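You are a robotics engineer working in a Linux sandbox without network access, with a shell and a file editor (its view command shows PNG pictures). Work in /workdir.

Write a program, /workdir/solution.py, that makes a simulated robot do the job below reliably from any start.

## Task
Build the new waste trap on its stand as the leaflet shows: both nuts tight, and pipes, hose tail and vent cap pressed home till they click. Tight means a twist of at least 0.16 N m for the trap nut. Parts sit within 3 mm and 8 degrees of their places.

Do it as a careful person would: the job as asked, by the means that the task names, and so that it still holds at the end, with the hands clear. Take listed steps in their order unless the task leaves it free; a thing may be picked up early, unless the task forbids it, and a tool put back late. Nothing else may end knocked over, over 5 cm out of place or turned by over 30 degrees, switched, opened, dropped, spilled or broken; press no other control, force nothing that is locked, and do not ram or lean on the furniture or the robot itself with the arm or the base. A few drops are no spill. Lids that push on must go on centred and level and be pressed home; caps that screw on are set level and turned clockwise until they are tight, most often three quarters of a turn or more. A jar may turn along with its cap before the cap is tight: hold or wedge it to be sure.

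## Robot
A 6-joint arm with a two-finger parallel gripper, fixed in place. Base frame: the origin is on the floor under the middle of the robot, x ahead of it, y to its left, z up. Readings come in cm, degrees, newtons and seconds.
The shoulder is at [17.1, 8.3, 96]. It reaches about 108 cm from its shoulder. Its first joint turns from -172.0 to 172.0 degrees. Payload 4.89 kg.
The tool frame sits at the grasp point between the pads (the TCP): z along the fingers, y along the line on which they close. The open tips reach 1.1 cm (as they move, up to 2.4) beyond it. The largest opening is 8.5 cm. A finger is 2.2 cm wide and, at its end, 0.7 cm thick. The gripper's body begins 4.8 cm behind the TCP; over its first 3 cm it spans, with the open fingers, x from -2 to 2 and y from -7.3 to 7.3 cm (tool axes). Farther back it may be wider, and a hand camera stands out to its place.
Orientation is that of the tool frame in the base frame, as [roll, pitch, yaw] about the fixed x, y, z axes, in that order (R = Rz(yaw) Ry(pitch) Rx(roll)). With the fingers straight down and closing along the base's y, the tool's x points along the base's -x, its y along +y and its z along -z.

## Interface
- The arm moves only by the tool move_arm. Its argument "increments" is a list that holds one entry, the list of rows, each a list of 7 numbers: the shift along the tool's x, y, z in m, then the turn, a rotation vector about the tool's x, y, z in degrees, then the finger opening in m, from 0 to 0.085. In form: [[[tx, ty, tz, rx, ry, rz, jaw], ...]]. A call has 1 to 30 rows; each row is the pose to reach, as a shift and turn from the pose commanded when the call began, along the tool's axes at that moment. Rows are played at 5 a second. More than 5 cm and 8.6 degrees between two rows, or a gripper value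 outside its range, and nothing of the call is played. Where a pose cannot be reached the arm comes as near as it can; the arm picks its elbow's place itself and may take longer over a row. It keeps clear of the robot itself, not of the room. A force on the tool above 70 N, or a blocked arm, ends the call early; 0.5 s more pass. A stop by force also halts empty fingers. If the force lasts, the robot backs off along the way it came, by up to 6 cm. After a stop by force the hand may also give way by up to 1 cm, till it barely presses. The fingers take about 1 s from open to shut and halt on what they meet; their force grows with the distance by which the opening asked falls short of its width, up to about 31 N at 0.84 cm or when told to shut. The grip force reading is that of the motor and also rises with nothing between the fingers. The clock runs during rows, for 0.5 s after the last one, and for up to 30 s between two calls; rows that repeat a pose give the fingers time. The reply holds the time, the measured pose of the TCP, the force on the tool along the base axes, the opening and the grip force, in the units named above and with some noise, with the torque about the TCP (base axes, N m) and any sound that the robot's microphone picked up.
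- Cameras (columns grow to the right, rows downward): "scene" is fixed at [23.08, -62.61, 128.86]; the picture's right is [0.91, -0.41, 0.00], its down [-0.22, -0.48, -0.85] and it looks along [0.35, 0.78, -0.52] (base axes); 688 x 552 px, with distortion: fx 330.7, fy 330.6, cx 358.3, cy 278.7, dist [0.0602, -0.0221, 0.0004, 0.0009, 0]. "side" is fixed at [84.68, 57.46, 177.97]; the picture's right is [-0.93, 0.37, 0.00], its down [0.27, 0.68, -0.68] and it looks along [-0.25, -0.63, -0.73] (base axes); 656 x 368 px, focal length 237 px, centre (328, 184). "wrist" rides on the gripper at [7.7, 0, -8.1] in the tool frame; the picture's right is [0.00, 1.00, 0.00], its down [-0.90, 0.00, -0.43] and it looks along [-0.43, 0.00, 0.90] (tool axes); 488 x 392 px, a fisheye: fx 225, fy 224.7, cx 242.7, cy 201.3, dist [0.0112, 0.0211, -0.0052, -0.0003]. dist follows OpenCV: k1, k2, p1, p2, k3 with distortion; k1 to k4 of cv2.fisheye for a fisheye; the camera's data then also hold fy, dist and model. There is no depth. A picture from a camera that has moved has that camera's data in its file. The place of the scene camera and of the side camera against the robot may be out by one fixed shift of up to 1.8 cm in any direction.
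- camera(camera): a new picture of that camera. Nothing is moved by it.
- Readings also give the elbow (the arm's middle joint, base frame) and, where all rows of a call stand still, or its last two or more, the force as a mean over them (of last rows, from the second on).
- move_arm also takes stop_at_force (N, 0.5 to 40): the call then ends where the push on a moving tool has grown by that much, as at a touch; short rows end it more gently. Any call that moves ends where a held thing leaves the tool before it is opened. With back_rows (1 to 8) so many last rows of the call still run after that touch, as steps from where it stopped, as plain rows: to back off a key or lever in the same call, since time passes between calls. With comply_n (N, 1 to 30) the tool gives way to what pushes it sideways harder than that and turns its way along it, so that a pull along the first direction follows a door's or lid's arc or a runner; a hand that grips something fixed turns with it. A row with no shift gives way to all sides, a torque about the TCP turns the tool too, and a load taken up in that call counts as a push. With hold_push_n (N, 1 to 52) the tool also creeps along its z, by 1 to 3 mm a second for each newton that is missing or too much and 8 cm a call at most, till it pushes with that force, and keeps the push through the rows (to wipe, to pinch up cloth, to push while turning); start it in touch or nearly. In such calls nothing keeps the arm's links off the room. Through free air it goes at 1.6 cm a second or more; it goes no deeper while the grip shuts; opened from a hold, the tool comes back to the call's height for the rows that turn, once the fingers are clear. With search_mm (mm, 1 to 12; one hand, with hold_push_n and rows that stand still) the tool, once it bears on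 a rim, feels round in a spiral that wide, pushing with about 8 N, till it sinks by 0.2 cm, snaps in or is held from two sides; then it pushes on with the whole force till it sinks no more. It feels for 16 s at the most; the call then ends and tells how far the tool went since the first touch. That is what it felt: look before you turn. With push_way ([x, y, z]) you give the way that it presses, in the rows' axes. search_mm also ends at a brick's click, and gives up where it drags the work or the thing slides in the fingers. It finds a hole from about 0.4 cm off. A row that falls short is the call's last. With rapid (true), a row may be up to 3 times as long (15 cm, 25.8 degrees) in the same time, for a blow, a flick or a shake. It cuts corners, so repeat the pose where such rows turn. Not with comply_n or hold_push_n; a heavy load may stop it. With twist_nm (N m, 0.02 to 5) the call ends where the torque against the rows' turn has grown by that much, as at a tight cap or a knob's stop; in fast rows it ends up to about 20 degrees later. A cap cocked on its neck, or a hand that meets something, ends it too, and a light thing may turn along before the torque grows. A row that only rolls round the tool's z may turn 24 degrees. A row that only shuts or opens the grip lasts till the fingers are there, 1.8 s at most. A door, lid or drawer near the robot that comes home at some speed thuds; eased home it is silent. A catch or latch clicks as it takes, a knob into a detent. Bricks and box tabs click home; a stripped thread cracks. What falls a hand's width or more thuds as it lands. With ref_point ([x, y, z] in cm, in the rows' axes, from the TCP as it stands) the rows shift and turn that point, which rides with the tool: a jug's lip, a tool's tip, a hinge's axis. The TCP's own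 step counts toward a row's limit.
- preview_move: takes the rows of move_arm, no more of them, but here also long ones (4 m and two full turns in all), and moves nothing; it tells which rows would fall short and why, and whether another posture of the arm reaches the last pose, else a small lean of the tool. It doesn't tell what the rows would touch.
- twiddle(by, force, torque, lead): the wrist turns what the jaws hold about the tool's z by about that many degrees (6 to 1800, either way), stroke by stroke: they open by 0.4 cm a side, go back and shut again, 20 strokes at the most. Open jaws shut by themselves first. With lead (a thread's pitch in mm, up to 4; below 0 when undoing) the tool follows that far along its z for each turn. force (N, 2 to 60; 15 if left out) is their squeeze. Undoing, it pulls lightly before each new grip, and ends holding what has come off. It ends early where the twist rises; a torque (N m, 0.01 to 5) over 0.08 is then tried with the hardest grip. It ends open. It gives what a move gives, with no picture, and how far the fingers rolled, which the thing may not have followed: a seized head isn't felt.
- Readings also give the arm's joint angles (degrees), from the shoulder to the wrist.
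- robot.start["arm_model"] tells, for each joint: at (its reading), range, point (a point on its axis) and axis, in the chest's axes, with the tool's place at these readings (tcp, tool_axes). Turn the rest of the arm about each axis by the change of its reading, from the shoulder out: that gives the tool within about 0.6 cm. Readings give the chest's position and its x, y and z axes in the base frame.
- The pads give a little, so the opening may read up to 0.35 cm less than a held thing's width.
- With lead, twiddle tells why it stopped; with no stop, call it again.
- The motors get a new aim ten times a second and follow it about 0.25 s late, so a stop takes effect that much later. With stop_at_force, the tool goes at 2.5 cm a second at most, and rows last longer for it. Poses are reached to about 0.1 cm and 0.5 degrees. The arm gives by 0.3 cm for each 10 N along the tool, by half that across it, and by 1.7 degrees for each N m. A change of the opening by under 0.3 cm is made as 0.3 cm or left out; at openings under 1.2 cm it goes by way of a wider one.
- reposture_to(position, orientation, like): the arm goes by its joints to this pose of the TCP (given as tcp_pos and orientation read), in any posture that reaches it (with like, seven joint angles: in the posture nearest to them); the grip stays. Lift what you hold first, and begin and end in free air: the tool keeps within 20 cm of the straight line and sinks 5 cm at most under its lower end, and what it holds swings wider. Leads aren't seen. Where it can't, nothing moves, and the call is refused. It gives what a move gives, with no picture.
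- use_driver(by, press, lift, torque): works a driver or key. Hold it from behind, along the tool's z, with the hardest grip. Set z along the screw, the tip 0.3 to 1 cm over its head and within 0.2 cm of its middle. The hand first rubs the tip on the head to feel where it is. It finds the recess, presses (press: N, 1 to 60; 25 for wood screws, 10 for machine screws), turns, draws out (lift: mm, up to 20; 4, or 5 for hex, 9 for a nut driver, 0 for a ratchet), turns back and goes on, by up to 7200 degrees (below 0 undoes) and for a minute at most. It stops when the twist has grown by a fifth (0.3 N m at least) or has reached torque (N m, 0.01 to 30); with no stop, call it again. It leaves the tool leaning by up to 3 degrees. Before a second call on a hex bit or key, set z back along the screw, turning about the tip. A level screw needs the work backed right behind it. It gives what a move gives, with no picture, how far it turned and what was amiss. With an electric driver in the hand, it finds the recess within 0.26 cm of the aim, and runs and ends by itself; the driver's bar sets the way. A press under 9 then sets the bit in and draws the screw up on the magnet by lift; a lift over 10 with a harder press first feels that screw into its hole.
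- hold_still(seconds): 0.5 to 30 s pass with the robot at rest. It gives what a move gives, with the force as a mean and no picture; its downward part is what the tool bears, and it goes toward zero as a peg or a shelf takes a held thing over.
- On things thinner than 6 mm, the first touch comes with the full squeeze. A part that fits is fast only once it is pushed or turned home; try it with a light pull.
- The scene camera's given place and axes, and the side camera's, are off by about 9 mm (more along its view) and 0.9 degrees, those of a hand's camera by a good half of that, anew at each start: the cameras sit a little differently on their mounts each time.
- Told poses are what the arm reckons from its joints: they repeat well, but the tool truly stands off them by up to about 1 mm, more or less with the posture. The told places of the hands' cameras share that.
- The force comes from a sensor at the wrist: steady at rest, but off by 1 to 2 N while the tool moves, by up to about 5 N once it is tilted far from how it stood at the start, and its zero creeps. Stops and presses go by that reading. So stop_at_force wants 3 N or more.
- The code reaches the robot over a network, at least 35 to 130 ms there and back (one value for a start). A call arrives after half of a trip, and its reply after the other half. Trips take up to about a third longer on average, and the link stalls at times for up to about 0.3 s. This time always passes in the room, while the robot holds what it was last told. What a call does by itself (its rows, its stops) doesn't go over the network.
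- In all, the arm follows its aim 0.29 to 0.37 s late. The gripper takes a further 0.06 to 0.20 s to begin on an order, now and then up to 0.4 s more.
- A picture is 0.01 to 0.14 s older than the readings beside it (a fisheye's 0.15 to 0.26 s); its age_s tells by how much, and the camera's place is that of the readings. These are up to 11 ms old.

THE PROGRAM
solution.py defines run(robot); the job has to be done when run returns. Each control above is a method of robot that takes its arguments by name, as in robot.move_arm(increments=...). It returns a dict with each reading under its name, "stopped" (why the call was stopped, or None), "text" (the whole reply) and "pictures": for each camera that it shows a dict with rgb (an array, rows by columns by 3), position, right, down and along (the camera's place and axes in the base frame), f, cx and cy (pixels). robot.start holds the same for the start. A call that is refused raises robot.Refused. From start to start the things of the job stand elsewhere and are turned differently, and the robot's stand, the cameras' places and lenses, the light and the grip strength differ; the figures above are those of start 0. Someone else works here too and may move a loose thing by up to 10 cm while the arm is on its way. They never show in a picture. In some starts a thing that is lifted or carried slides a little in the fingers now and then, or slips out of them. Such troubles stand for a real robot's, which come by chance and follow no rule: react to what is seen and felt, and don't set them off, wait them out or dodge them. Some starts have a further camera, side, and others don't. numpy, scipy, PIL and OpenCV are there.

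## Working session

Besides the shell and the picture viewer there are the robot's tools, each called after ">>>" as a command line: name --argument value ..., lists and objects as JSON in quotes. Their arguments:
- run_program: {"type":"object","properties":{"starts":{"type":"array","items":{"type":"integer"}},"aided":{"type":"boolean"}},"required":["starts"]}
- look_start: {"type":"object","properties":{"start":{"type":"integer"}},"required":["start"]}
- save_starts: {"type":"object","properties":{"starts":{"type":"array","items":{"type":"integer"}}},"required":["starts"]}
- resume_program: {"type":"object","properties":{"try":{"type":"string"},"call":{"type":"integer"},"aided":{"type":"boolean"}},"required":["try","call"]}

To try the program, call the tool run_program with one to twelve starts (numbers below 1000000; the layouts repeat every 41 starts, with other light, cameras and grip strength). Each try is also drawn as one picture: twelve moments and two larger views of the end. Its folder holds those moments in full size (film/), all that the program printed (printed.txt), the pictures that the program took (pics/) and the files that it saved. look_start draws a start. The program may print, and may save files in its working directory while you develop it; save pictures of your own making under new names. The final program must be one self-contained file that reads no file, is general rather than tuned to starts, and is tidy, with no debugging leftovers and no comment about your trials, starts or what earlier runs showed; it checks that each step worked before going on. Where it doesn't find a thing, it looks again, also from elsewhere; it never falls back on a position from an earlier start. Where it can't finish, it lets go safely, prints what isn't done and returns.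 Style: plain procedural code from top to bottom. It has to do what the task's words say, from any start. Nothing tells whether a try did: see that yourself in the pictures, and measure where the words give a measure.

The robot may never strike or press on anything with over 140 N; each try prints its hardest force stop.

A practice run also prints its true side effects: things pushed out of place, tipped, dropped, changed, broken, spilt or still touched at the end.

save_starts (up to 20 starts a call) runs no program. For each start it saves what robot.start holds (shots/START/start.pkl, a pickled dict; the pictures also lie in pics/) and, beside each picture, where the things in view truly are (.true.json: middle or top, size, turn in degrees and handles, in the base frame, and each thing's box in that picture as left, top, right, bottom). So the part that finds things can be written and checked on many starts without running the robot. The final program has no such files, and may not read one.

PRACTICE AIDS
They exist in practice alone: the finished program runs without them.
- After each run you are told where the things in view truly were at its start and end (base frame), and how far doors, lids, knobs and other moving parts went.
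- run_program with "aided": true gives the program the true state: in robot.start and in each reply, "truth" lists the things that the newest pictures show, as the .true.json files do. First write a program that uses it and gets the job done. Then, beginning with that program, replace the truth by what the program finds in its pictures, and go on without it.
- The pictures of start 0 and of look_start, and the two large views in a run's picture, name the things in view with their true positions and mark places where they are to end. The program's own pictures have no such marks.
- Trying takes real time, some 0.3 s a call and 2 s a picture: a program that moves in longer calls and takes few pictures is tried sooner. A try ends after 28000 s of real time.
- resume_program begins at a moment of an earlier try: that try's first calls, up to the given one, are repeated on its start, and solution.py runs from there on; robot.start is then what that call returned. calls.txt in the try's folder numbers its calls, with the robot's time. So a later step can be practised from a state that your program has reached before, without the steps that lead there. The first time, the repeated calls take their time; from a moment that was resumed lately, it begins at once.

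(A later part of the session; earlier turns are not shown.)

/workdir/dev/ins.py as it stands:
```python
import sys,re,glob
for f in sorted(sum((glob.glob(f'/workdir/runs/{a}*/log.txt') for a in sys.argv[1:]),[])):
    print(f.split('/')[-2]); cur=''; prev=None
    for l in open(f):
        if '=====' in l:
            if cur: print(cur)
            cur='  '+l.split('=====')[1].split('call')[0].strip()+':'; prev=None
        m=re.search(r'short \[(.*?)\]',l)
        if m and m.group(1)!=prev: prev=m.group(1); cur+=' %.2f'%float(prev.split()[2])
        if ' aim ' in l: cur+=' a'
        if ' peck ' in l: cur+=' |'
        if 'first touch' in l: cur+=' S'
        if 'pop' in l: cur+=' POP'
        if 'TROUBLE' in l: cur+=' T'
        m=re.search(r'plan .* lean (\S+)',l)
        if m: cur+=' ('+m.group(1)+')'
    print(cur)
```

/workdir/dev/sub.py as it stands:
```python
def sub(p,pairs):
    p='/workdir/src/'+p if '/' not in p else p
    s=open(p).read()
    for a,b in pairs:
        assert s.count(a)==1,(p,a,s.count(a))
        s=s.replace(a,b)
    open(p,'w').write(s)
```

>>> run_program --starts '[2,3,5,6,7,8,9,10,12,13,28,40]' --aided true

```text
start 2: the program ran to its end; ended at 1218 s after 636 calls; force stops 0; side effects: none; picture: runs/019_start2/film.png
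truly, at the start (base frame, cm): red seal middle [63.1, 0.6, 76.5], turned -90.0 degrees; red seal middle [63.1, -8.6, 76.5], turned -90.0 degrees; waste gasket middle [63.1, 19.5, 76.5], turned -90.0 degrees; waste bowl middle [85.1, 30.9, 77.4], turned -160.0 degrees; basket strainer middle [70.9, 26.6, 77.0], turned 18.0 degrees; blue check valve middle [64.3, -41.7, 76.4], turned -169.0 degrees; yellow vent float middle [66.3, -30.4, 76.3], turned 147.0 degrees; trap nut middle [63.7, 11.5, 76.1], turned 17.0 degrees; trap nut middle [57.6, -26.9, 76.0], turned -6.0 degrees; inlet pipe middle [79.6, 15.5, 79.4], turned -90.0 degrees; hose tail middle [81.7, -32.2, 76.5], turned 128.0 degrees; outlet tee middle [63.0, -17.8, 77.1], turned 115.0 degrees; vent cap middle [89.5, -39.0, 75.7], turned -89.0 degrees
truly, at the end (base frame, cm): red seal middle [78.3, 0.7, 86.1], turned -90.0 degrees; red seal middle [78.3, -8.5, 86.1], turned -94.0 degrees; waste gasket middle [78.3, 0.7, 92.3], turned -90.0 degrees; waste bowl middle [78.3, 0.6, 92.8], turned -159.0 degrees; basket strainer middle [78.3, 0.6, 94.9], turned 17.0 degrees; trap nut middle [78.3, 0.7, 86.0], turned 16.0 degrees; trap nut middle [78.2, -8.5, 86.0], turned -1.0 degrees; inlet pipe middle [78.3, 3.0, 87.6], turned -90.0 degrees; hose tail middle [78.3, 6.9, 92.6], turned 7.0 degrees; outlet tee middle [78.2, -10.1, 88.6], turned -90.0 degrees; vent cap middle [78.2, -8.5, 94.1], turned -126.0 degrees; trap bend stand middle [78.3, -3.9, 80.6], turned -90.0 degrees; teal work board middle [72.6, -4.0, 76.2], turned -90.0 degrees
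Trying again: the hose tail slipped out of the fingers.
The trap is built.

start 3: the program ran to its end; ended at 1183 s after 619 calls; force stops 0; side effects: none; picture: runs/019_start3/film.png
truly, at the start (base frame, cm): red seal middle [68.1, 10.6, 76.5], turned -90.0 degrees; red seal middle [68.1, 1.4, 76.5], turned -90.0 degrees; waste gasket middle [68.1, 29.5, 76.5], turned -90.0 degrees; waste bowl middle [88.1, 38.6, 77.4], turned 137.0 degrees; basket strainer middle [76.6, 34.0, 77.0], turned 80.0 degrees; blue check valve middle [68.8, -7.2, 76.4], turned 73.0 degrees; yellow vent float middle [88.0, -10.4, 76.3], turned 143.0 degrees; trap nut middle [68.8, 19.6, 76.1], turned -95.0 degrees; trap nut middle [89.7, -16.5, 76.1], turned 171.0 degrees; inlet pipe middle [86.6, 24.0, 76.8], turned 69.0 degrees; hose tail middle [77.4, -8.5, 76.5], turned -92.0 degrees; outlet tee middle [65.9, -24.5, 77.1], turned -113.0 degrees; vent cap middle [84.2, -32.9, 76.6], turned 143.0 degrees
truly, at the end (base frame, cm): red seal middle [83.1, 10.6, 86.1], turned -89.0 degrees; red seal middle [83.1, 1.4, 86.1], turned -92.0 degrees; waste gasket middle [83.1, 10.6, 92.3], turned -88.0 degrees; waste bowl middle [83.1, 10.6, 92.8], turned 137.0 degrees; basket strainer middle [83.1, 10.5, 94.9], turned 81.0 degrees; trap nut middle [83.1, 10.6, 86.0], turned -103.0 degrees; trap nut middle [83.1, 1.4, 86.0], turned 177.0 degrees; inlet pipe middle [83.1, 13.0, 87.6], turned -89.0 degrees; hose tail middle [83.0, 16.8, 92.6], turned 80.0 degrees; outlet tee middle [83.2, -0.1, 88.6], turned -89.0 degrees; vent cap middle [83.1, 1.4, 94.1], turned 148.0 degrees; trap bend stand middle [83.1, 6.0, 80.6], turned -90.0 degrees; teal work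 board middle [77.6, 6.0, 76.2], turned -90.0 degrees
Trying again: the vent cap has been moved.
The trap is built.

start 5: the program ran to its end; ended at 1361 s after 740 calls; force stops 0; side effects: none; picture: runs/019_start5/film.png
truly, at the start (base frame, cm): red seal middle [58.1, 10.6, 76.5], turned -90.0 degrees; red seal middle [58.1, 1.4, 76.5], turned -90.0 degrees; waste gasket middle [58.1, 29.5, 76.5], turned -90.0 degrees; waste bowl middle [81.9, 38.9, 77.4], turned -76.0 degrees; basket strainer middle [58.4, 36.7, 77.0], turned -22.0 degrees; blue check valve middle [51.2, 13.3, 74.6], turned 89.0 degrees; yellow vent float middle [55.7, -31.0, 76.3], turned -21.0 degrees; trap nut middle [56.7, 21.8, 76.1], turned 10.0 degrees; trap nut middle [53.9, -9.2, 76.1], turned 144.0 degrees; inlet pipe middle [74.0, 25.7, 76.8], turned 167.0 degrees; hose tail middle [66.3, -18.8, 76.5], turned -16.0 degrees; outlet tee middle [64.4, -24.9, 77.1], turned 146.0 degrees; vent cap middle [67.3, -12.8, 76.6], turned 13.0 degrees
truly, at the end (base frame, cm): waste gasket middle [73.1, 10.5, 92.3], turned -93.0 degrees; waste bowl middle [73.1, 10.6, 92.8], turned -77.0 degrees; basket strainer middle [73.1, 10.5, 94.9], turned -23.0 degrees; trap nut middle [73.2, 10.6, 86.0], turned 15.0 degrees; trap nut middle [73.1, 1.4, 86.0], turned 148.0 degrees; inlet pipe middle [73.3, 12.9, 87.6], turned -92.0 degrees; hose tail middle [73.4, 16.8, 92.6], turned 155.0 degrees; outlet tee middle [73.1, -0.2, 88.6], turned -91.0 degrees; vent cap middle [73.1, 1.4, 94.1], turned 12.0 degrees; trap bend stand middle [73.1, 6.0, 80.6], turned -90.0 degrees; teal work board middle [67.6, 6.0, 76.2], turned -90.0 degrees
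Trying again: the outlet tee does not go into its place.
The trap is built.

start 6: the program ran to its end; ended at 1168 s after 642 calls; force stops 0; side effects: none; picture: runs/019_start6/film.png
truly, at the start (base frame, cm): red seal middle [53.1, 15.6, 76.5], turned -90.0 degrees; red seal middle [53.1, 6.4, 76.5], turned -90.0 degrees; waste gasket middle [53.1, 34.5, 76.5], turned -90.0 degrees; waste bowl middle [68.6, 44.5, 77.4], turned -90.0 degrees; basket strainer middle [58.4, 45.9, 77.0], turned -64.0 degrees; blue check valve middle [63.7, -20.8, 76.4], turned -174.0 degrees; yellow vent float middle [58.8, -5.0, 76.3], turned -179.0 degrees; trap nut middle [60.9, 34.1, 76.1], turned -25.0 degrees; trap nut middle [53.1, -3.2, 76.1], turned -90.0 degrees; inlet pipe middle [70.8, 29.4, 76.8], turned 100.0 degrees; hose tail middle [86.4, -24.6, 75.5], turned -84.0 degrees; outlet tee middle [60.3, -12.0, 77.1], turned -87.0 degrees; vent cap middle [66.0, -25.5, 76.6], turned 66.0 degrees; trap bend stand middle [68.1, 11.0, 80.6], turned -90.0 degrees; teal work board middle [62.6, 11.0, 76.2], turned -90.0 degrees
truly, at the end (base frame, cm): red seal middle [68.0, 15.6, 86.1], turned -87.0 degrees; red seal middle [68.1, 6.3, 86.1], turned -90.0 degrees; waste gasket middle [67.9, 15.6, 92.3], turned -91.0 degrees; waste bowl middle [68.0, 15.5, 92.8], turned -92.0 degrees; basket strainer middle [68.0, 15.5, 94.9], turned -65.0 degrees; trap nut middle [68.0, 15.5, 86.0], turned -19.0 degrees; trap nut middle [68.1, 6.3, 86.0], turned -88.0 degrees; inlet pipe middle [68.0, 17.9, 87.6], turned -90.0 degrees; hose tail middle [68.1, 21.7, 92.6], turned -1.0 degrees; outlet tee middle [68.1, 4.8, 88.6], turned -90.0 degrees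; vent cap middle [68.1, 6.3, 94.1], turned 66.0 degrees; trap bend stand middle [68.0, 10.9, 80.6], turned -90.0 degrees; teal work board middle [62.6, 11.0, 76.2], turned -90.0 degrees
Trying again: the fingers met something on their way in.
The trap is built.

start 7: the program ran to its end; ended at 1416 s after 706 calls; force stops 0; side effects: none; picture: runs/019_start7/film.png
truly, at the start (base frame, cm): red seal middle [68.1, 10.6, 76.5], turned -90.0 degrees; red seal middle [68.1, 1.4, 76.5], turned -90.0 degrees; waste gasket middle [68.1, 29.5, 76.5], turned -90.0 degrees; waste bowl middle [88.1, 40.8, 77.4], turned -101.0 degrees; basket strainer middle [70.2, 20.4, 77.0], turned -135.0 degrees; blue check valve middle [90.1, -31.3, 76.4], turned -40.0 degrees; yellow vent float middle [74.7, -17.2, 76.3], turned -74.0 degrees; trap nut middle [91.1, 24.7, 76.1], turned 0.0 degrees; trap nut middle [90.7, -23.3, 76.1], turned -115.0 degrees; inlet pipe middle [77.6, 28.6, 76.8], turned 5.0 degrees; hose tail middle [61.6, -13.5, 75.8], turned 96.0 degrees; outlet tee middle [81.4, -18.5, 77.1], turned -105.0 degrees; vent cap middle [94.7, 1.2, 75.7], turned 87.0 degrees
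truly, at the end (base frame, cm): red seal middle [83.1, 10.6, 86.1], turned -90.0 degrees; red seal middle [83.1, 1.4, 86.1], turned -90.0 degrees; waste gasket middle [83.1, 10.5, 92.3], turned -92.0 degrees; waste bowl middle [83.1, 10.5, 92.8], turned -101.0 degrees; basket strainer middle [83.1, 10.6, 94.9], turned -135.0 degrees; trap nut middle [83.1, 10.6, 86.0], turned 13.0 degrees; trap nut middle [83.1, 1.4, 86.0], turned -126.0 degrees; inlet pipe middle [83.1, 12.9, 87.6], turned -91.0 degrees; hose tail middle [83.2, 16.8, 92.6], turned 155.0 degrees; outlet tee middle [83.1, -0.2, 88.6], turned -90.0 degrees; vent cap middle [83.1, 1.4, 94.1], turned 13.0 degrees; trap bend stand middle [83.1, 6.0, 80.6], turned -90.0 degrees; teal work board middle [77.6, 6.0, 76.2], turned -90.0 degrees
Trying again: the outlet tee slipped out of the fingers.
Trying again: a pose is out of reach.
The trap is built.

start 8: the program ran to its end; ended at 1752 s after 961 calls; force stops 0; side effects: none; picture: runs/019_start8/film.png
truly, at the start (base frame, cm): red seal middle [58.1, 10.6, 76.5], turned -90.0 degrees; red seal middle [58.1, 1.4, 76.5], turned -90.0 degrees; waste gasket middle [58.1, 29.5, 76.5], turned -90.0 degrees; waste bowl middle [81.6, 41.2, 77.4], turned 28.0 degrees; basket strainer middle [66.2, 35.0, 77.0], turned -10.0 degrees; blue check valve middle [73.3, -7.6, 76.4], turned -94.0 degrees; yellow vent float middle [85.0, -25.4, 75.0], turned -86.0 degrees; trap nut middle [53.3, 39.9, 76.1], turned 30.0 degrees; trap nut middle [54.8, -23.5, 76.1], turned -158.0 degrees; inlet pipe middle [72.7, 23.8, 76.8], turned -149.0 degrees; hose tail middle [65.9, -15.5, 76.5], turned 7.0 degrees; outlet tee middle [80.2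, -17.6, 77.1], turned -53.0 degrees; vent cap middle [79.0, -35.2, 76.6], turned -170.0 degrees; trap bend stand middle [73.1, 6.0, 80.6], turned -90.0 degrees; teal work board middle [67.6, 6.0, 76.2], turned -90.0 degrees
truly, at the end (base frame, cm): red seal middle [73.2, 8.7, 86.1], turned -90.0 degrees; waste gasket middle [73.3, 8.8, 92.3], turned -97.0 degrees; waste bowl middle [73.3, 8.7, 92.8], turned 28.0 degrees; basket strainer middle [73.3, 8.7, 94.9], turned -11.0 degrees; trap nut middle [73.2, 8.7, 86.0], turned 32.0 degrees; trap nut middle [73.3, -0.5, 86.0], turned -162.0 degrees; inlet pipe middle [73.2, 11.1, 87.6], turned -90.0 degrees; hose tail middle [73.3, 14.9, 92.6], turned -27.0 degrees; outlet tee middle [73.4, -2.0, 88.6], turned -88.0 degrees; vent cap middle [73.3, -0.5, 94.1], turned -167.0 degrees; trap bend stand middle [73.3, 4.1, 80.6], turned -89.0 degrees; teal work board middle [67.9, 6.1, 76.2], turned -90.0 degrees
Trying again: the outlet tee has not clicked.
Trying again: the outlet tee does not sit in its place.
Trying again: there is no clear way.
Trying again: the check valve slipped out of the fingers.
Trying again: the hose tail does not go into its place.
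The trap is built.

start 9: the program ran to its end; ended at 1547 s after 834 calls; force stops 0; side effects: none; picture: runs/019_start9/film.png
truly, at the start (base frame, cm): red seal middle [63.1, 0.6, 76.5], turned -90.0 degrees; red seal middle [63.1, -8.6, 76.5], turned -90.0 degrees; waste gasket middle [63.1, 19.5, 76.5], turned -90.0 degrees; waste bowl middle [85.8, 30.0, 77.4], turned -156.0 degrees; basket strainer middle [61.5, 28.5, 77.0], turned -79.0 degrees; blue check valve middle [83.6, -16.6, 76.4], turned 154.0 degrees; yellow vent float middle [63.5, -39.0, 76.3], turned -71.0 degrees; trap nut middle [65.6, 10.5, 76.1], turned -113.0 degrees; trap nut middle [71.3, -22.3, 76.1], turned 27.0 degrees; inlet pipe middle [75.9, 17.9, 76.8], turned 158.0 degrees; hose tail middle [74.7, -42.7, 76.5], turned -25.0 degrees; outlet tee middle [90.1, -31.9, 76.4], turned -38.0 degrees; vent cap middle [86.5, -41.4, 76.6], turned -19.0 degrees
truly, at the end (base frame, cm): waste gasket middle [78.1, 0.6, 92.3], turned -92.0 degrees; waste bowl middle [78.1, 0.6, 92.8], turned -157.0 degrees; basket strainer middle [78.1, 0.6, 94.9], turned -79.0 degrees; trap nut middle [78.1, 0.6, 86.0], turned -106.0 degrees; trap nut middle [78.1, -8.6, 86.0], turned 32.0 degrees; inlet pipe middle [78.1, 2.9, 87.6], turned -90.0 degrees; hose tail middle [78.1, 6.8, 92.6], turned 143.0 degrees; outlet tee middle [78.1, -10.2, 88.6], turned -90.0 degrees; vent cap middle [78.1, -8.6, 94.1], turned -18.0 degrees; trap bend stand middle [78.1, -4.0, 80.6], turned -90.0 degrees; teal work board middle [72.6, -4.0, 76.2], turned -90.0 degrees
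Trying again: the stand has been moved.
Trying again: the check valve does not sit in its place.
Trying again: there is no clear way.
Trying again: there is no clear way.
The trap is built.

start 10: the program ran to its end; ended at 1012 s after 540 calls; force stops 0; side effects: none; picture: runs/019_start10/film.png
truly, at the start (base frame, cm): red seal middle [53.1, 5.6, 76.5], turned -90.0 degrees; red seal middle [53.1, -3.6, 76.5], turned -90.0 degrees; waste gasket middle [53.1, 24.5, 76.5], turned -90.0 degrees; waste bowl middle [71.9, 36.5, 77.4], turned 158.0 degrees; basket strainer middle [76.6, 25.7, 77.0], turned 95.0 degrees; blue check valve middle [58.6, -25.2, 76.4], turned -167.0 degrees; yellow vent float middle [65.2, -28.0, 76.3], turned -52.0 degrees; trap nut middle [53.1, 15.3, 76.1], turned -90.0 degrees; trap nut middle [63.5, -16.3, 76.1], turned -149.0 degrees; inlet pipe middle [60.2, 26.7, 76.8], turned -84.0 degrees; hose tail middle [76.6, -31.6, 76.5], turned 33.0 degrees; outlet tee middle [77.9, -23.8, 76.8], turned 18.0 degrees; vent cap middle [53.4, -33.9, 76.6], turned -63.0 degrees; trap bend stand middle [68.1, 1.0, 80.6], turned -90.0 degrees; teal work board middle [62.6, 1.0, 76.2], turned -90.0 degrees; waste trap leaflet middle [94.6, -1.8, 87.3], turned -82.0 degrees
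truly, at the end (base frame, cm): red seal middle [68.1, 5.6, 86.1], turned -91.0 degrees; red seal middle [68.1, -3.6, 86.1], turned -93.0 degrees; waste gasket middle [68.1, 5.7, 92.3], turned -93.0 degrees; waste bowl middle [68.1, 5.7, 92.8], turned 162.0 degrees; basket strainer middle [68.1, 5.6, 94.9], turned 95.0 degrees; trap nut middle [68.1, 5.6, 86.0], turned -86.0 degrees; trap nut middle [68.1, -3.6, 86.0], turned -140.0 degrees; inlet pipe middle [68.1, 8.0, 87.6], turned -90.0 degrees; hose tail middle [68.1, 11.8, 92.6], turned -77.0 degrees; outlet tee middle [68.1, -5.1, 88.6], turned -91.0 degrees; vent cap middle [68.1, -3.6, 94.1], turned -64.0 degrees; trap bend stand middle [68.1, 1.0, 80.6], turned -90.0 degrees; teal work board middle [62.6, 1.0, 76.2], turned -90.0 degrees
The trap is built.

start 12: the program ran to its end; ended at 2876 s after 1516 calls; force stops 0; side effects: none; picture: runs/019_start12/film.png
truly, at the start (base frame, cm): red seal middle [68.1, 5.6, 76.5], turned -90.0 degrees; red seal middle [68.1, -3.6, 76.5], turned -90.0 degrees; waste gasket middle [68.1, 24.5, 76.5], turned -90.0 degrees; waste bowl middle [69.8, 35.7, 77.4], turned 105.0 degrees; basket strainer middle [62.3, 15.5, 76.8], turned 106.0 degrees; blue check valve middle [93.8, -22.2, 74.6], turned -89.0 degrees; yellow vent float middle [78.3, -19.2, 76.3], turned 84.0 degrees; trap nut middle [74.6, 16.6, 76.1], turned 72.0 degrees; trap nut middle [65.1, -11.7, 76.1], turned -19.0 degrees; inlet pipe middle [91.6, 18.8, 76.6], turned 98.0 degrees; hose tail middle [73.9, -2.0, 76.5], turned 178.0 degrees; outlet tee middle [84.6, -19.6, 80.4], turned -90.0 degrees; vent cap middle [76.0, -25.6, 76.6], turned 176.0 degrees
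truly, at the end (base frame, cm): red seal middle [83.1, 5.6, 86.1], turned -91.0 degrees; red seal middle [83.0, -3.6, 86.1], turned -90.0 degrees; waste gasket middle [83.1, 5.7, 92.3], turned -90.0 degrees; waste bowl middle [83.2, 5.6, 92.8], turned 104.0 degrees; basket strainer middle [83.2, 5.6, 94.9], turned 104.0 degrees; yellow vent float middle [83.0, -3.6, 93.7], turned 139.0 degrees; trap nut middle [83.1, 5.6, 86.0], turned 65.0 degrees; trap nut middle [83.0, -3.6, 86.0], turned -15.0 degrees; inlet pipe middle [83.2, 8.0, 87.6], turned -93.0 degrees; hose tail middle [83.4, 11.8, 92.6], turned -64.0 degrees; outlet tee middle [83.0, -5.1, 88.6], turned -91.0 degrees; vent cap middle [83.0, -3.6, 94.1], turned -120.0 degrees; trap bend stand middle [83.1, 1.0, 80.6], turned -90.0 degrees; teal work board middle [77.6, 1.0, 76.2], turned -90.0 degrees; waste trap leaflet middle [105.8, 1.0, 87.3], turned -90.0 degrees
Trying again: the check valve slipped out of the fingers.
Trying again: the vent cap slipped out of the fingers.
Trying again: the vent cap does not go into its place.
Trying again: the vent cap does not go into its place.
Trying again: the vent cap does not go into its place.
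Trying again: the vent cap does not go into its place.
Trying again: the vent cap does not go into its place.
Trying again: the vent cap does not go into its place.
Trying again: the vent cap slipped out of the fingers.
Trying again: the vent cap slipped out of the fingers.
The trap is built.

start 13: the program ran to its end; ended at 1283 s after 693 calls; force stops 0; side effects: none; picture: runs/019_start13/film.png
truly, at the start (base frame, cm): red seal middle [73.1, 15.6, 76.5], turned -90.0 degrees; red seal middle [73.1, 6.4, 76.5], turned -90.0 degrees; waste gasket middle [73.1, 34.5, 76.5], turned -90.0 degrees; waste bowl middle [88.5, 44.6, 77.5], turned -90.0 degrees; basket strainer middle [73.1, 44.8, 77.0], turned -144.0 degrees; blue check valve middle [66.4, 14.0, 74.6], turned 97.0 degrees; yellow vent float middle [96.6, -18.6, 76.3], turned 163.0 degrees; trap nut middle [68.4, 22.9, 76.1], turned 14.0 degrees; trap nut middle [80.6, -9.8, 76.1], turned -117.0 degrees; inlet pipe middle [92.2, 35.5, 77.3], turned 152.0 degrees; hose tail middle [90.9, -23.0, 76.6], turned -153.0 degrees; outlet tee middle [82.3, -25.9, 77.1], turned -108.0 degrees; vent cap middle [70.2, -1.6, 76.6], turned 94.0 degrees
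truly, at the end (base frame, cm): red seal middle [88.1, 15.7, 86.1], turned -91.0 degrees; red seal middle [88.1, 6.4, 86.1], turned -91.0 degrees; waste gasket middle [88.1, 15.7, 92.3], turned -94.0 degrees; waste bowl middle [88.1, 15.7, 92.8], turned -89.0 degrees; basket strainer middle [88.1, 15.7, 94.9], turned 112.0 degrees; yellow vent float middle [88.2, 6.5, 93.7], turned 162.0 degrees; trap nut middle [88.1, 15.6, 86.0], turned 3.0 degrees; trap nut middle [88.1, 6.4, 86.0], turned -111.0 degrees; inlet pipe middle [88.1, 18.0, 87.6], turned -88.0 degrees; hose tail middle [87.9, 21.8, 92.6], turned -173.0 degrees; outlet tee middle [88.2, 4.9, 88.6], turned -88.0 degrees; vent cap middle [88.2, 6.5, 94.1], turned 95.0 degrees; trap bend stand middle [88.1, 11.0, 80.6], turned -90.0 degrees; teal work board middle [82.6, 11.0, 76.2], turned -90.0 degrees
Trying again: the hose tail does not sit in its place.
The trap is built.

start 28: the program ran to its end; ended at 1498 s after 803 calls; force stops 0; side effects: none; picture: runs/019_start28/film.png
truly, at the start (base frame, cm): red seal middle [73.1, 15.6, 76.5], turned -90.0 degrees; red seal middle [73.1, 6.4, 76.5], turned -90.0 degrees; waste gasket middle [73.1, 34.5, 76.5], turned -90.0 degrees; waste bowl middle [96.2, 43.5, 77.4], turned -43.0 degrees; basket strainer middle [74.9, 46.4, 77.0], turned 6.0 degrees; yellow vent float middle [84.3, -24.8, 76.3], turned 77.0 degrees; trap nut middle [70.6, 26.4, 76.1], turned 115.0 degrees; trap nut middle [70.6, -2.2, 76.1], turned 103.0 degrees; inlet pipe middle [85.7, 28.1, 76.8], turned -122.0 degrees; hose tail middle [99.0, -25.3, 75.8], turned 61.0 degrees; outlet tee middle [74.0, -26.7, 77.1], turned -137.0 degrees;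 vent cap middle [96.2, -3.7, 76.6], turned -131.0 degrees; teal work board middle [82.6, 11.0, 76.2], turned -90.0 degrees; trap bend stand middle [88.1, 11.0, 80.6], turned -90.0 degrees
truly, at the end (base frame, cm): red seal middle [87.9, 16.1, 86.1], turned -95.0 degrees; red seal middle [87.0, 6.9, 86.1], turned -94.0 degrees; waste gasket middle [87.8, 16.1, 92.3], turned -78.0 degrees; waste bowl middle [87.8, 16.0, 92.8], turned -49.0 degrees; basket strainer middle [87.8, 16.1, 94.9], turned -3.0 degrees; trap nut middle [87.9, 16.1, 86.0], turned 116.0 degrees; trap nut middle [87.0, 6.9, 86.0], turned 105.0 degrees; inlet pipe middle [88.1, 18.4, 87.6], turned -95.0 degrees; hose tail middle [88.4, 22.2, 92.6], turned 114.0 degrees; outlet tee middle [86.8, 5.4, 88.6], turned -96.0 degrees; vent cap middle [87.0, 6.9, 94.1], turned -136.0 degrees; trap bend stand middle [87.4, 11.5, 80.6], turned -95.0 degrees; teal work board middle [82.6, 11.0, 76.2], turned -90.0 degrees
Trying again: the fingers met something on their way in.
Trying again: the strainer slipped out of the fingers.
The trap is built.

start 40: the program ran to its end; ended at 1174 s after 625 calls; force stops 0; side effects: none; picture: runs/019_start40/film.png
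truly, at the start (base frame, cm): red seal middle [68.1, 20.6, 76.5], turned -90.0 degrees; red seal middle [68.1, 11.4, 76.5], turned -90.0 degrees; waste gasket middle [68.1, 39.5, 76.5], turned -90.0 degrees; waste bowl middle [97.1, 50.0, 76.5], turned -20.0 degrees; basket strainer middle [65.6, 50.1, 77.0], turned 54.0 degrees; blue check valve middle [73.0, 4.0, 76.4], turned -21.0 degrees; yellow vent float middle [94.3, -21.4, 75.0], turned -90.0 degrees; trap nut middle [64.0, 31.2, 76.1], turned 66.0 degrees; trap nut middle [74.1, -3.9, 76.1], turned 154.0 degrees; inlet pipe middle [78.0, 39.8, 76.8], turned -5.0 degrees; hose tail middle [64.9, -9.5, 76.5], turned -91.0 degrees; outlet tee middle [73.2, -19.8, 77.1], turned -106.0 degrees; vent cap middle [63.4, -2.3, 76.6], turned 58.0 degrees
truly, at the end (base frame, cm): waste gasket middle [83.0, 20.6, 92.3], turned -103.0 degrees; waste bowl middle [83.0, 20.6, 92.8], turned -78.0 degrees; basket strainer middle [82.9, 20.6, 94.9], turned 53.0 degrees; trap nut middle [83.1, 20.6, 86.0], turned 70.0 degrees; trap nut middle [83.0, 11.4, 86.0], turned 166.0 degrees; inlet pipe middle [83.6, 22.9, 87.6], turned -103.0 degrees; hose tail middle [84.5, 26.6, 92.6], turned 83.0 degrees; outlet tee middle [83.0, 9.8, 88.6], turned -91.0 degrees; vent cap middle [83.0, 11.4, 94.1], turned 58.0 degrees; trap bend stand middle [83.1, 16.0, 80.6], turned -90.0 degrees; teal work board middle [77.6, 16.0, 76.2], turned -90.0 degrees
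The trap is built.
```

```bash
cd /workdir
python3 dev/ins.py 019 | awk '/^019/{print; next} /\| .*\| | T|POP|S /{print}' | sed 's/ 0\./ ./g; s/-0\./-./g' | cut -c1-420
```

```text
019_start10
  bowl: (0/0) a a | 1.93 1.90 | 2.03 2.00 | .11
019_start12
  outlet nut: (0/0) a a | .36 .33 | .37 .34 | .04
  inlet pipe: (7/60) (24/60) a a | 2.94 2.08 2.08 | 2.04 1.04 .06
  check valve: (15/45) (43/45) T
  check valve: (8/75) a a | 1.64 1.62 | 1.59 1.57 | 1.67 1.65 | 1.65 1.64 | 1.67 1.66 | 1.65 1.64 | 1.65 1.62 a | 1.72 1.71 | 1.69 1.65 | 1.76 1.75 | 1.73 1.72 | 1.77 1.75 | 1.74 1.72 | 1.74 1.72 a 1.68 1.67 S POP
  vent cap: (0/0) T
  vent cap: (0/0) a a | 2.48 2.44 | 2.49 2.45 | 2.51 2.47 | 2.53 2.48 | 2.49 2.46 | 2.48 2.45 | 2.49 2.45 a | 2.48 2.44 | 2.49 2.45 | 2.47 2.42 | 2.48 2.45 | 2.49 2.46 | 2.48 2.45 | 2.47 2.44 a 2.49 2.46 S T
  vent cap: (0/0) a a | 2.30 2.27 | 2.33 2.30 | 2.32 2.29 | 2.29 2.26 | 2.29 2.26 | 2.31 2.28 | 2.31 2.28 a | 2.29 2.24 | 2.31 2.26 | 2.29 2.25 | 2.29 2.25 | 2.31 2.23 | 2.31 2.24 | 2.29 2.24 a 2.32 2.27 S T
  vent cap: (0/0) a a | 2.48 2.44 | 2.51 2.48 | 2.49 2.46 | 2.48 2.44 | 2.48 2.45 | 2.48 2.45 | 2.49 2.46 a | 2.53 2.50 | 2.53 2.50 | 2.54 2.51 | 2.52 2.48 | 2.53 2.49 | 2.54 2.51 | 2.52 2.49 a 2.51 2.47 S T
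  vent cap: (0/0) a a | 2.49 2.45 | 2.51 2.46 | 2.51 2.46 | 2.48 2.44 | 2.49 2.44 | 2.47 2.44 | 2.48 2.44 a | 2.50 2.45 | 2.50 2.46 | 2.51 2.46 | 2.53 2.48 | 2.49 2.45 | 2.51 2.46 | 2.51 2.46 a 2.52 2.47 S T
  vent cap: (1/0) a a | 2.42 2.35 | 2.42 2.35 | 2.42 2.37 | 2.42 2.38 | 2.40 2.36 | 2.42 2.38 | 2.41 2.37 a | 2.33 2.28 | 2.37 2.30 | 2.36 2.30 | 2.36 2.32 | 2.36 2.27 | 2.36 2.31 | 2.34 2.31 a 2.31 2.24 S T
  vent cap: (0/0) a a | 2.50 2.47 | 2.47 2.44 | 2.48 2.44 | 2.49 2.46 | 2.48 2.44 | 2.47 2.44 | 2.47 2.44 a | 2.49 2.45 | 2.47 2.44 | 2.49 2.45 | 2.47 2.43 | 2.49 2.45 | 2.48 2.44 | 2.49 2.46 a 2.46 2.42 S T
  vent cap: (0/0) T
  vent cap: (0/0) T
019_start13
  inlet pipe: (15/45) (16/90) a a | 3.09 2.66 2.29 2.48 | 2.96 2.60 2.47 2.66 | 2.22 2.30 | 2.46 2.00 1.48 1.37 | .16 .12
  outlet tee: (44/45) a a | 3.43 2.55 1.74 .91 .19 .04 POP
  hose tail: (2/90) a a | POP .04 T
  bowl: (15/15) a a | 1.85 1.82 | 1.88 1.83 | 1.92 1.88 | 1.92 1.82 | 1.89 1.86 | 1.86 1.82 | 1.79 .63 .12
019_start2
  hose tail: (30/60) T
019_start28
  inlet pipe: (40/45) a a | 3.35 3.02 3.00 | 3.00 2.66 2.15 2.15 | 2.17 2.15 | 2.16 2.17 | 2.13 2.13 | 2.15 2.14 | 2.15 2.15 | 2.05 2.05 | 2.15 2.12 a | 2.03 1.18 .00
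  hose tail: (20/45) (13/75) a a | 1.17 1.16 | 1.17 1.16 | 1.18 1.16 | 1.15 1.14 | 1.18 1.17 | 1.16 1.16 | 1.17 1.15 | 1.17 1.16 a | 1.20 1.19 | 1.17 1.17 | 1.18 POP .17 -.06
  bowl: (30/30) T POP
  strainer: (0/0) T
019_start3
  inlet nut: (0/0) a a | .33 .31 | .32 .28 | .33 .30 | .31 .30 | .31 .29 | .31 .30 | .32 .30 | .30 .04
  inlet pipe: (31/75) a a | 3.09 3.06 | 3.07 2.08 .88 .09
  hose tail: (45/45) a a | .96 .97 | .06
  vent cap: (0/0) T
019_start40
  outlet nut: (0/0) a a | .31 .29 | .01
  outlet tee: (45/45) a a | 3.12 3.08 | 3.11 2.30 1.32 .34 .14
  vent float: (4/90) a a | 1.48 1.47 | 1.34 .89 .40 .33
  bowl: (48/45) POP (19/45) a a | .15 .11
019_start5
  inlet nut: (0/0) a a | .43 .41 | .40 .38 | .42 .40 | .43 .41 | .41 .38 | .41 .39 | .42 .41 a | .43 .39 | .14
  outlet tee: (52/45) a a | 3.54 3.53 | 3.55 3.54 | 3.50 3.49 | 3.55 3.54 | 3.50 3.49 | 3.56 3.56 | 3.52 3.50 a | 3.49 3.49 | 3.52 3.51 | 3.49 3.48 | 3.51 3.50 | 3.45 3.43 | 3.53 3.52 | 3.52 3.50 a 3.40 3.40 S T
  vent float: (0/0) a a | 1.26 1.26 | 1.25 1.25 | 1.15 1.07 | 1.26 1.25 | 1.27 1.26 | 1.25 1.24 | 1.26 1.25 a | 1.26 1.25 | 1.28 1.27 | -.13
  hose tail: (45/45) a a | .90 POP -.10
019_start6
  inlet nut: (0/0) a a | .36 .35 | .35 .33 | .11
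  outlet nut: (0/0) T
  inlet pipe: (25/60) a a | 3.35 2.54 1.68 1.46 1.44 | 1.56 1.45 | 1.75 1.67 | 1.95 1.67 1.63 | 1.56 1.46 | 1.69 1.68 | 1.95 1.71 1.50 1.45 | 1.85 1.74 a | 3.03 3.01 | 2.99 2.25 1.77 .95 .22 .04
  outlet tee: (15/75) a a | .18 .16 POP
019_start7
  outlet nut: (0/0) a a | .30 .28 | .28 .27 | .32 .31 | .07
  outlet tee: (51/45) T
  vent float: (0/0) a a | -.02 T
  vent cap: (4/30) (15/75) a a | 1.33 1.31 | 1.21 1.16 | 1.23 1.16 | 1.34 1.33 | 1.21 1.16 | 1.35 1.34 | 1.34 1.33 | 1.26 1.17 a | 1.44 1.42 | 1.42 1.41 | 1.31 1.26 | 1.43 1.41 | 1.41 1.39 | 1.43 | 1.42 1.42 | 1.41 a 1.43 1.41 S
019_start8
  outlet seal: (0/0) a a | .42 .22 .22 | .40 .20 .20 | .19 | .47 .45 | .20 .20 | .42 .40 | .46 .38 a | .39 .18 | .34 .16 .16
  inlet nut: (1/0) a a | .38 .33 | .33 .03
  inlet pipe: (40/45) a a | 3.68 3.63 | 3.64 3.61 | 3.67 3.65 | 3.65 3.63 | 3.69 3.68 | 3.67 3.66 | 3.63 3.61 a | 3.61 3.60 | 3.62 3.60 | 3.62 3.61 | 3.63 3.60 | 3.60 3.58 | 3.63 3.60 | 3.57 3.54 a 3.62 3.60 S
  outlet tee: (45/45) a a | 3.09 2.05 .95 .12 POP T
  outlet tee: T
  check valve: (30/30) T T
  hose tail: (0/90) a a | 3.56 3.02 2.58 2.75 | 3.66 3.05 2.65 2.80 | 3.69 3.03 2.78 2.94 | 3.58 2.85 2.54 2.70 | 3.63 3.12 2.63 2.70 | 3.61 2.90 2.68 2.78 | 3.61 3.12 2.61 2.59 a | 2.95 4.14 | 3.90 3.36 2.97 3.17 | 3.88 3.43 2.91 2.95 | 3.93 3.16 3.06 | 4.12 3.42 3.04 3.19 | 4.01 3.42 2.94 3.13 | 3.96 3.40 2.92 3.05 | 3.99 3.46 3.08 3.23 | 4.11 3.54 3.06 3.09 a 3.05 3.19 T
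019_start9
  inlet pipe: (40/45) a T
  check valve: (14/15) a a | 1.84 1.80 | 1.85 1.82 | 1.76 1.33 1.21 1.16 | 1.31 1.22 | 1.36 1.23 1.16 | 1.15 1.06 POP | .95 .85 | .82 .70 | .88 .77 | .80 .70 T
  check valve: (30/30) T T
  hose tail: (16/75) a a | 1.34 1.33 | 1.33 1.32 | 1.33 1.32 | 1.32 1.31 | 1.33 1.32 | 1.35 1.34 | 1.31 1.31 | 1.33 1.31 a | 1.31 1.30 | 1.30 1.29 | 1.29 1.28 | 1.30 1.29 | 1.31 1.30 | 1.30 1.29 | 1.29 1.28 | 1.31 1.29 a 1.23 1.25 S POP
```

```bash
cd /workdir; wc -l src/*.py dev/*.py; ls
```

```text
    73 src/a_head.py
   189 src/b_shapes.py
   127 src/c_arm.py
   183 src/d_sight.py
   254 src/e_find.py
   206 src/f_plan.py
    53 src/g_steps.py
   191 src/h_look.py
   179 src/i_handle.py
   246 src/j_job.py
    38 dev/ba.py
    37 dev/body.py
    21 dev/cam.py
    23 dev/dist.py
    17 dev/ins.py
    37 dev/joint.py
    28 dev/lib0.py
    40 dev/lib1.py
    10 dev/listtruth.py
    55 dev/load.py
    31 dev/meas.py
    15 dev/mont.py
     9 dev/slide.py
     7 dev/sub.py
    14 dev/t1.py
    15 dev/t2.py
    16 dev/t3.py
    14 dev/tab.py
    49 dev/tail.py
    21 dev/tr.py
    80 dev/vis0.py
    22 dev/x_lib.py
  2300 total
dev
pics
runs
shots
solution.py
src
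start0
```

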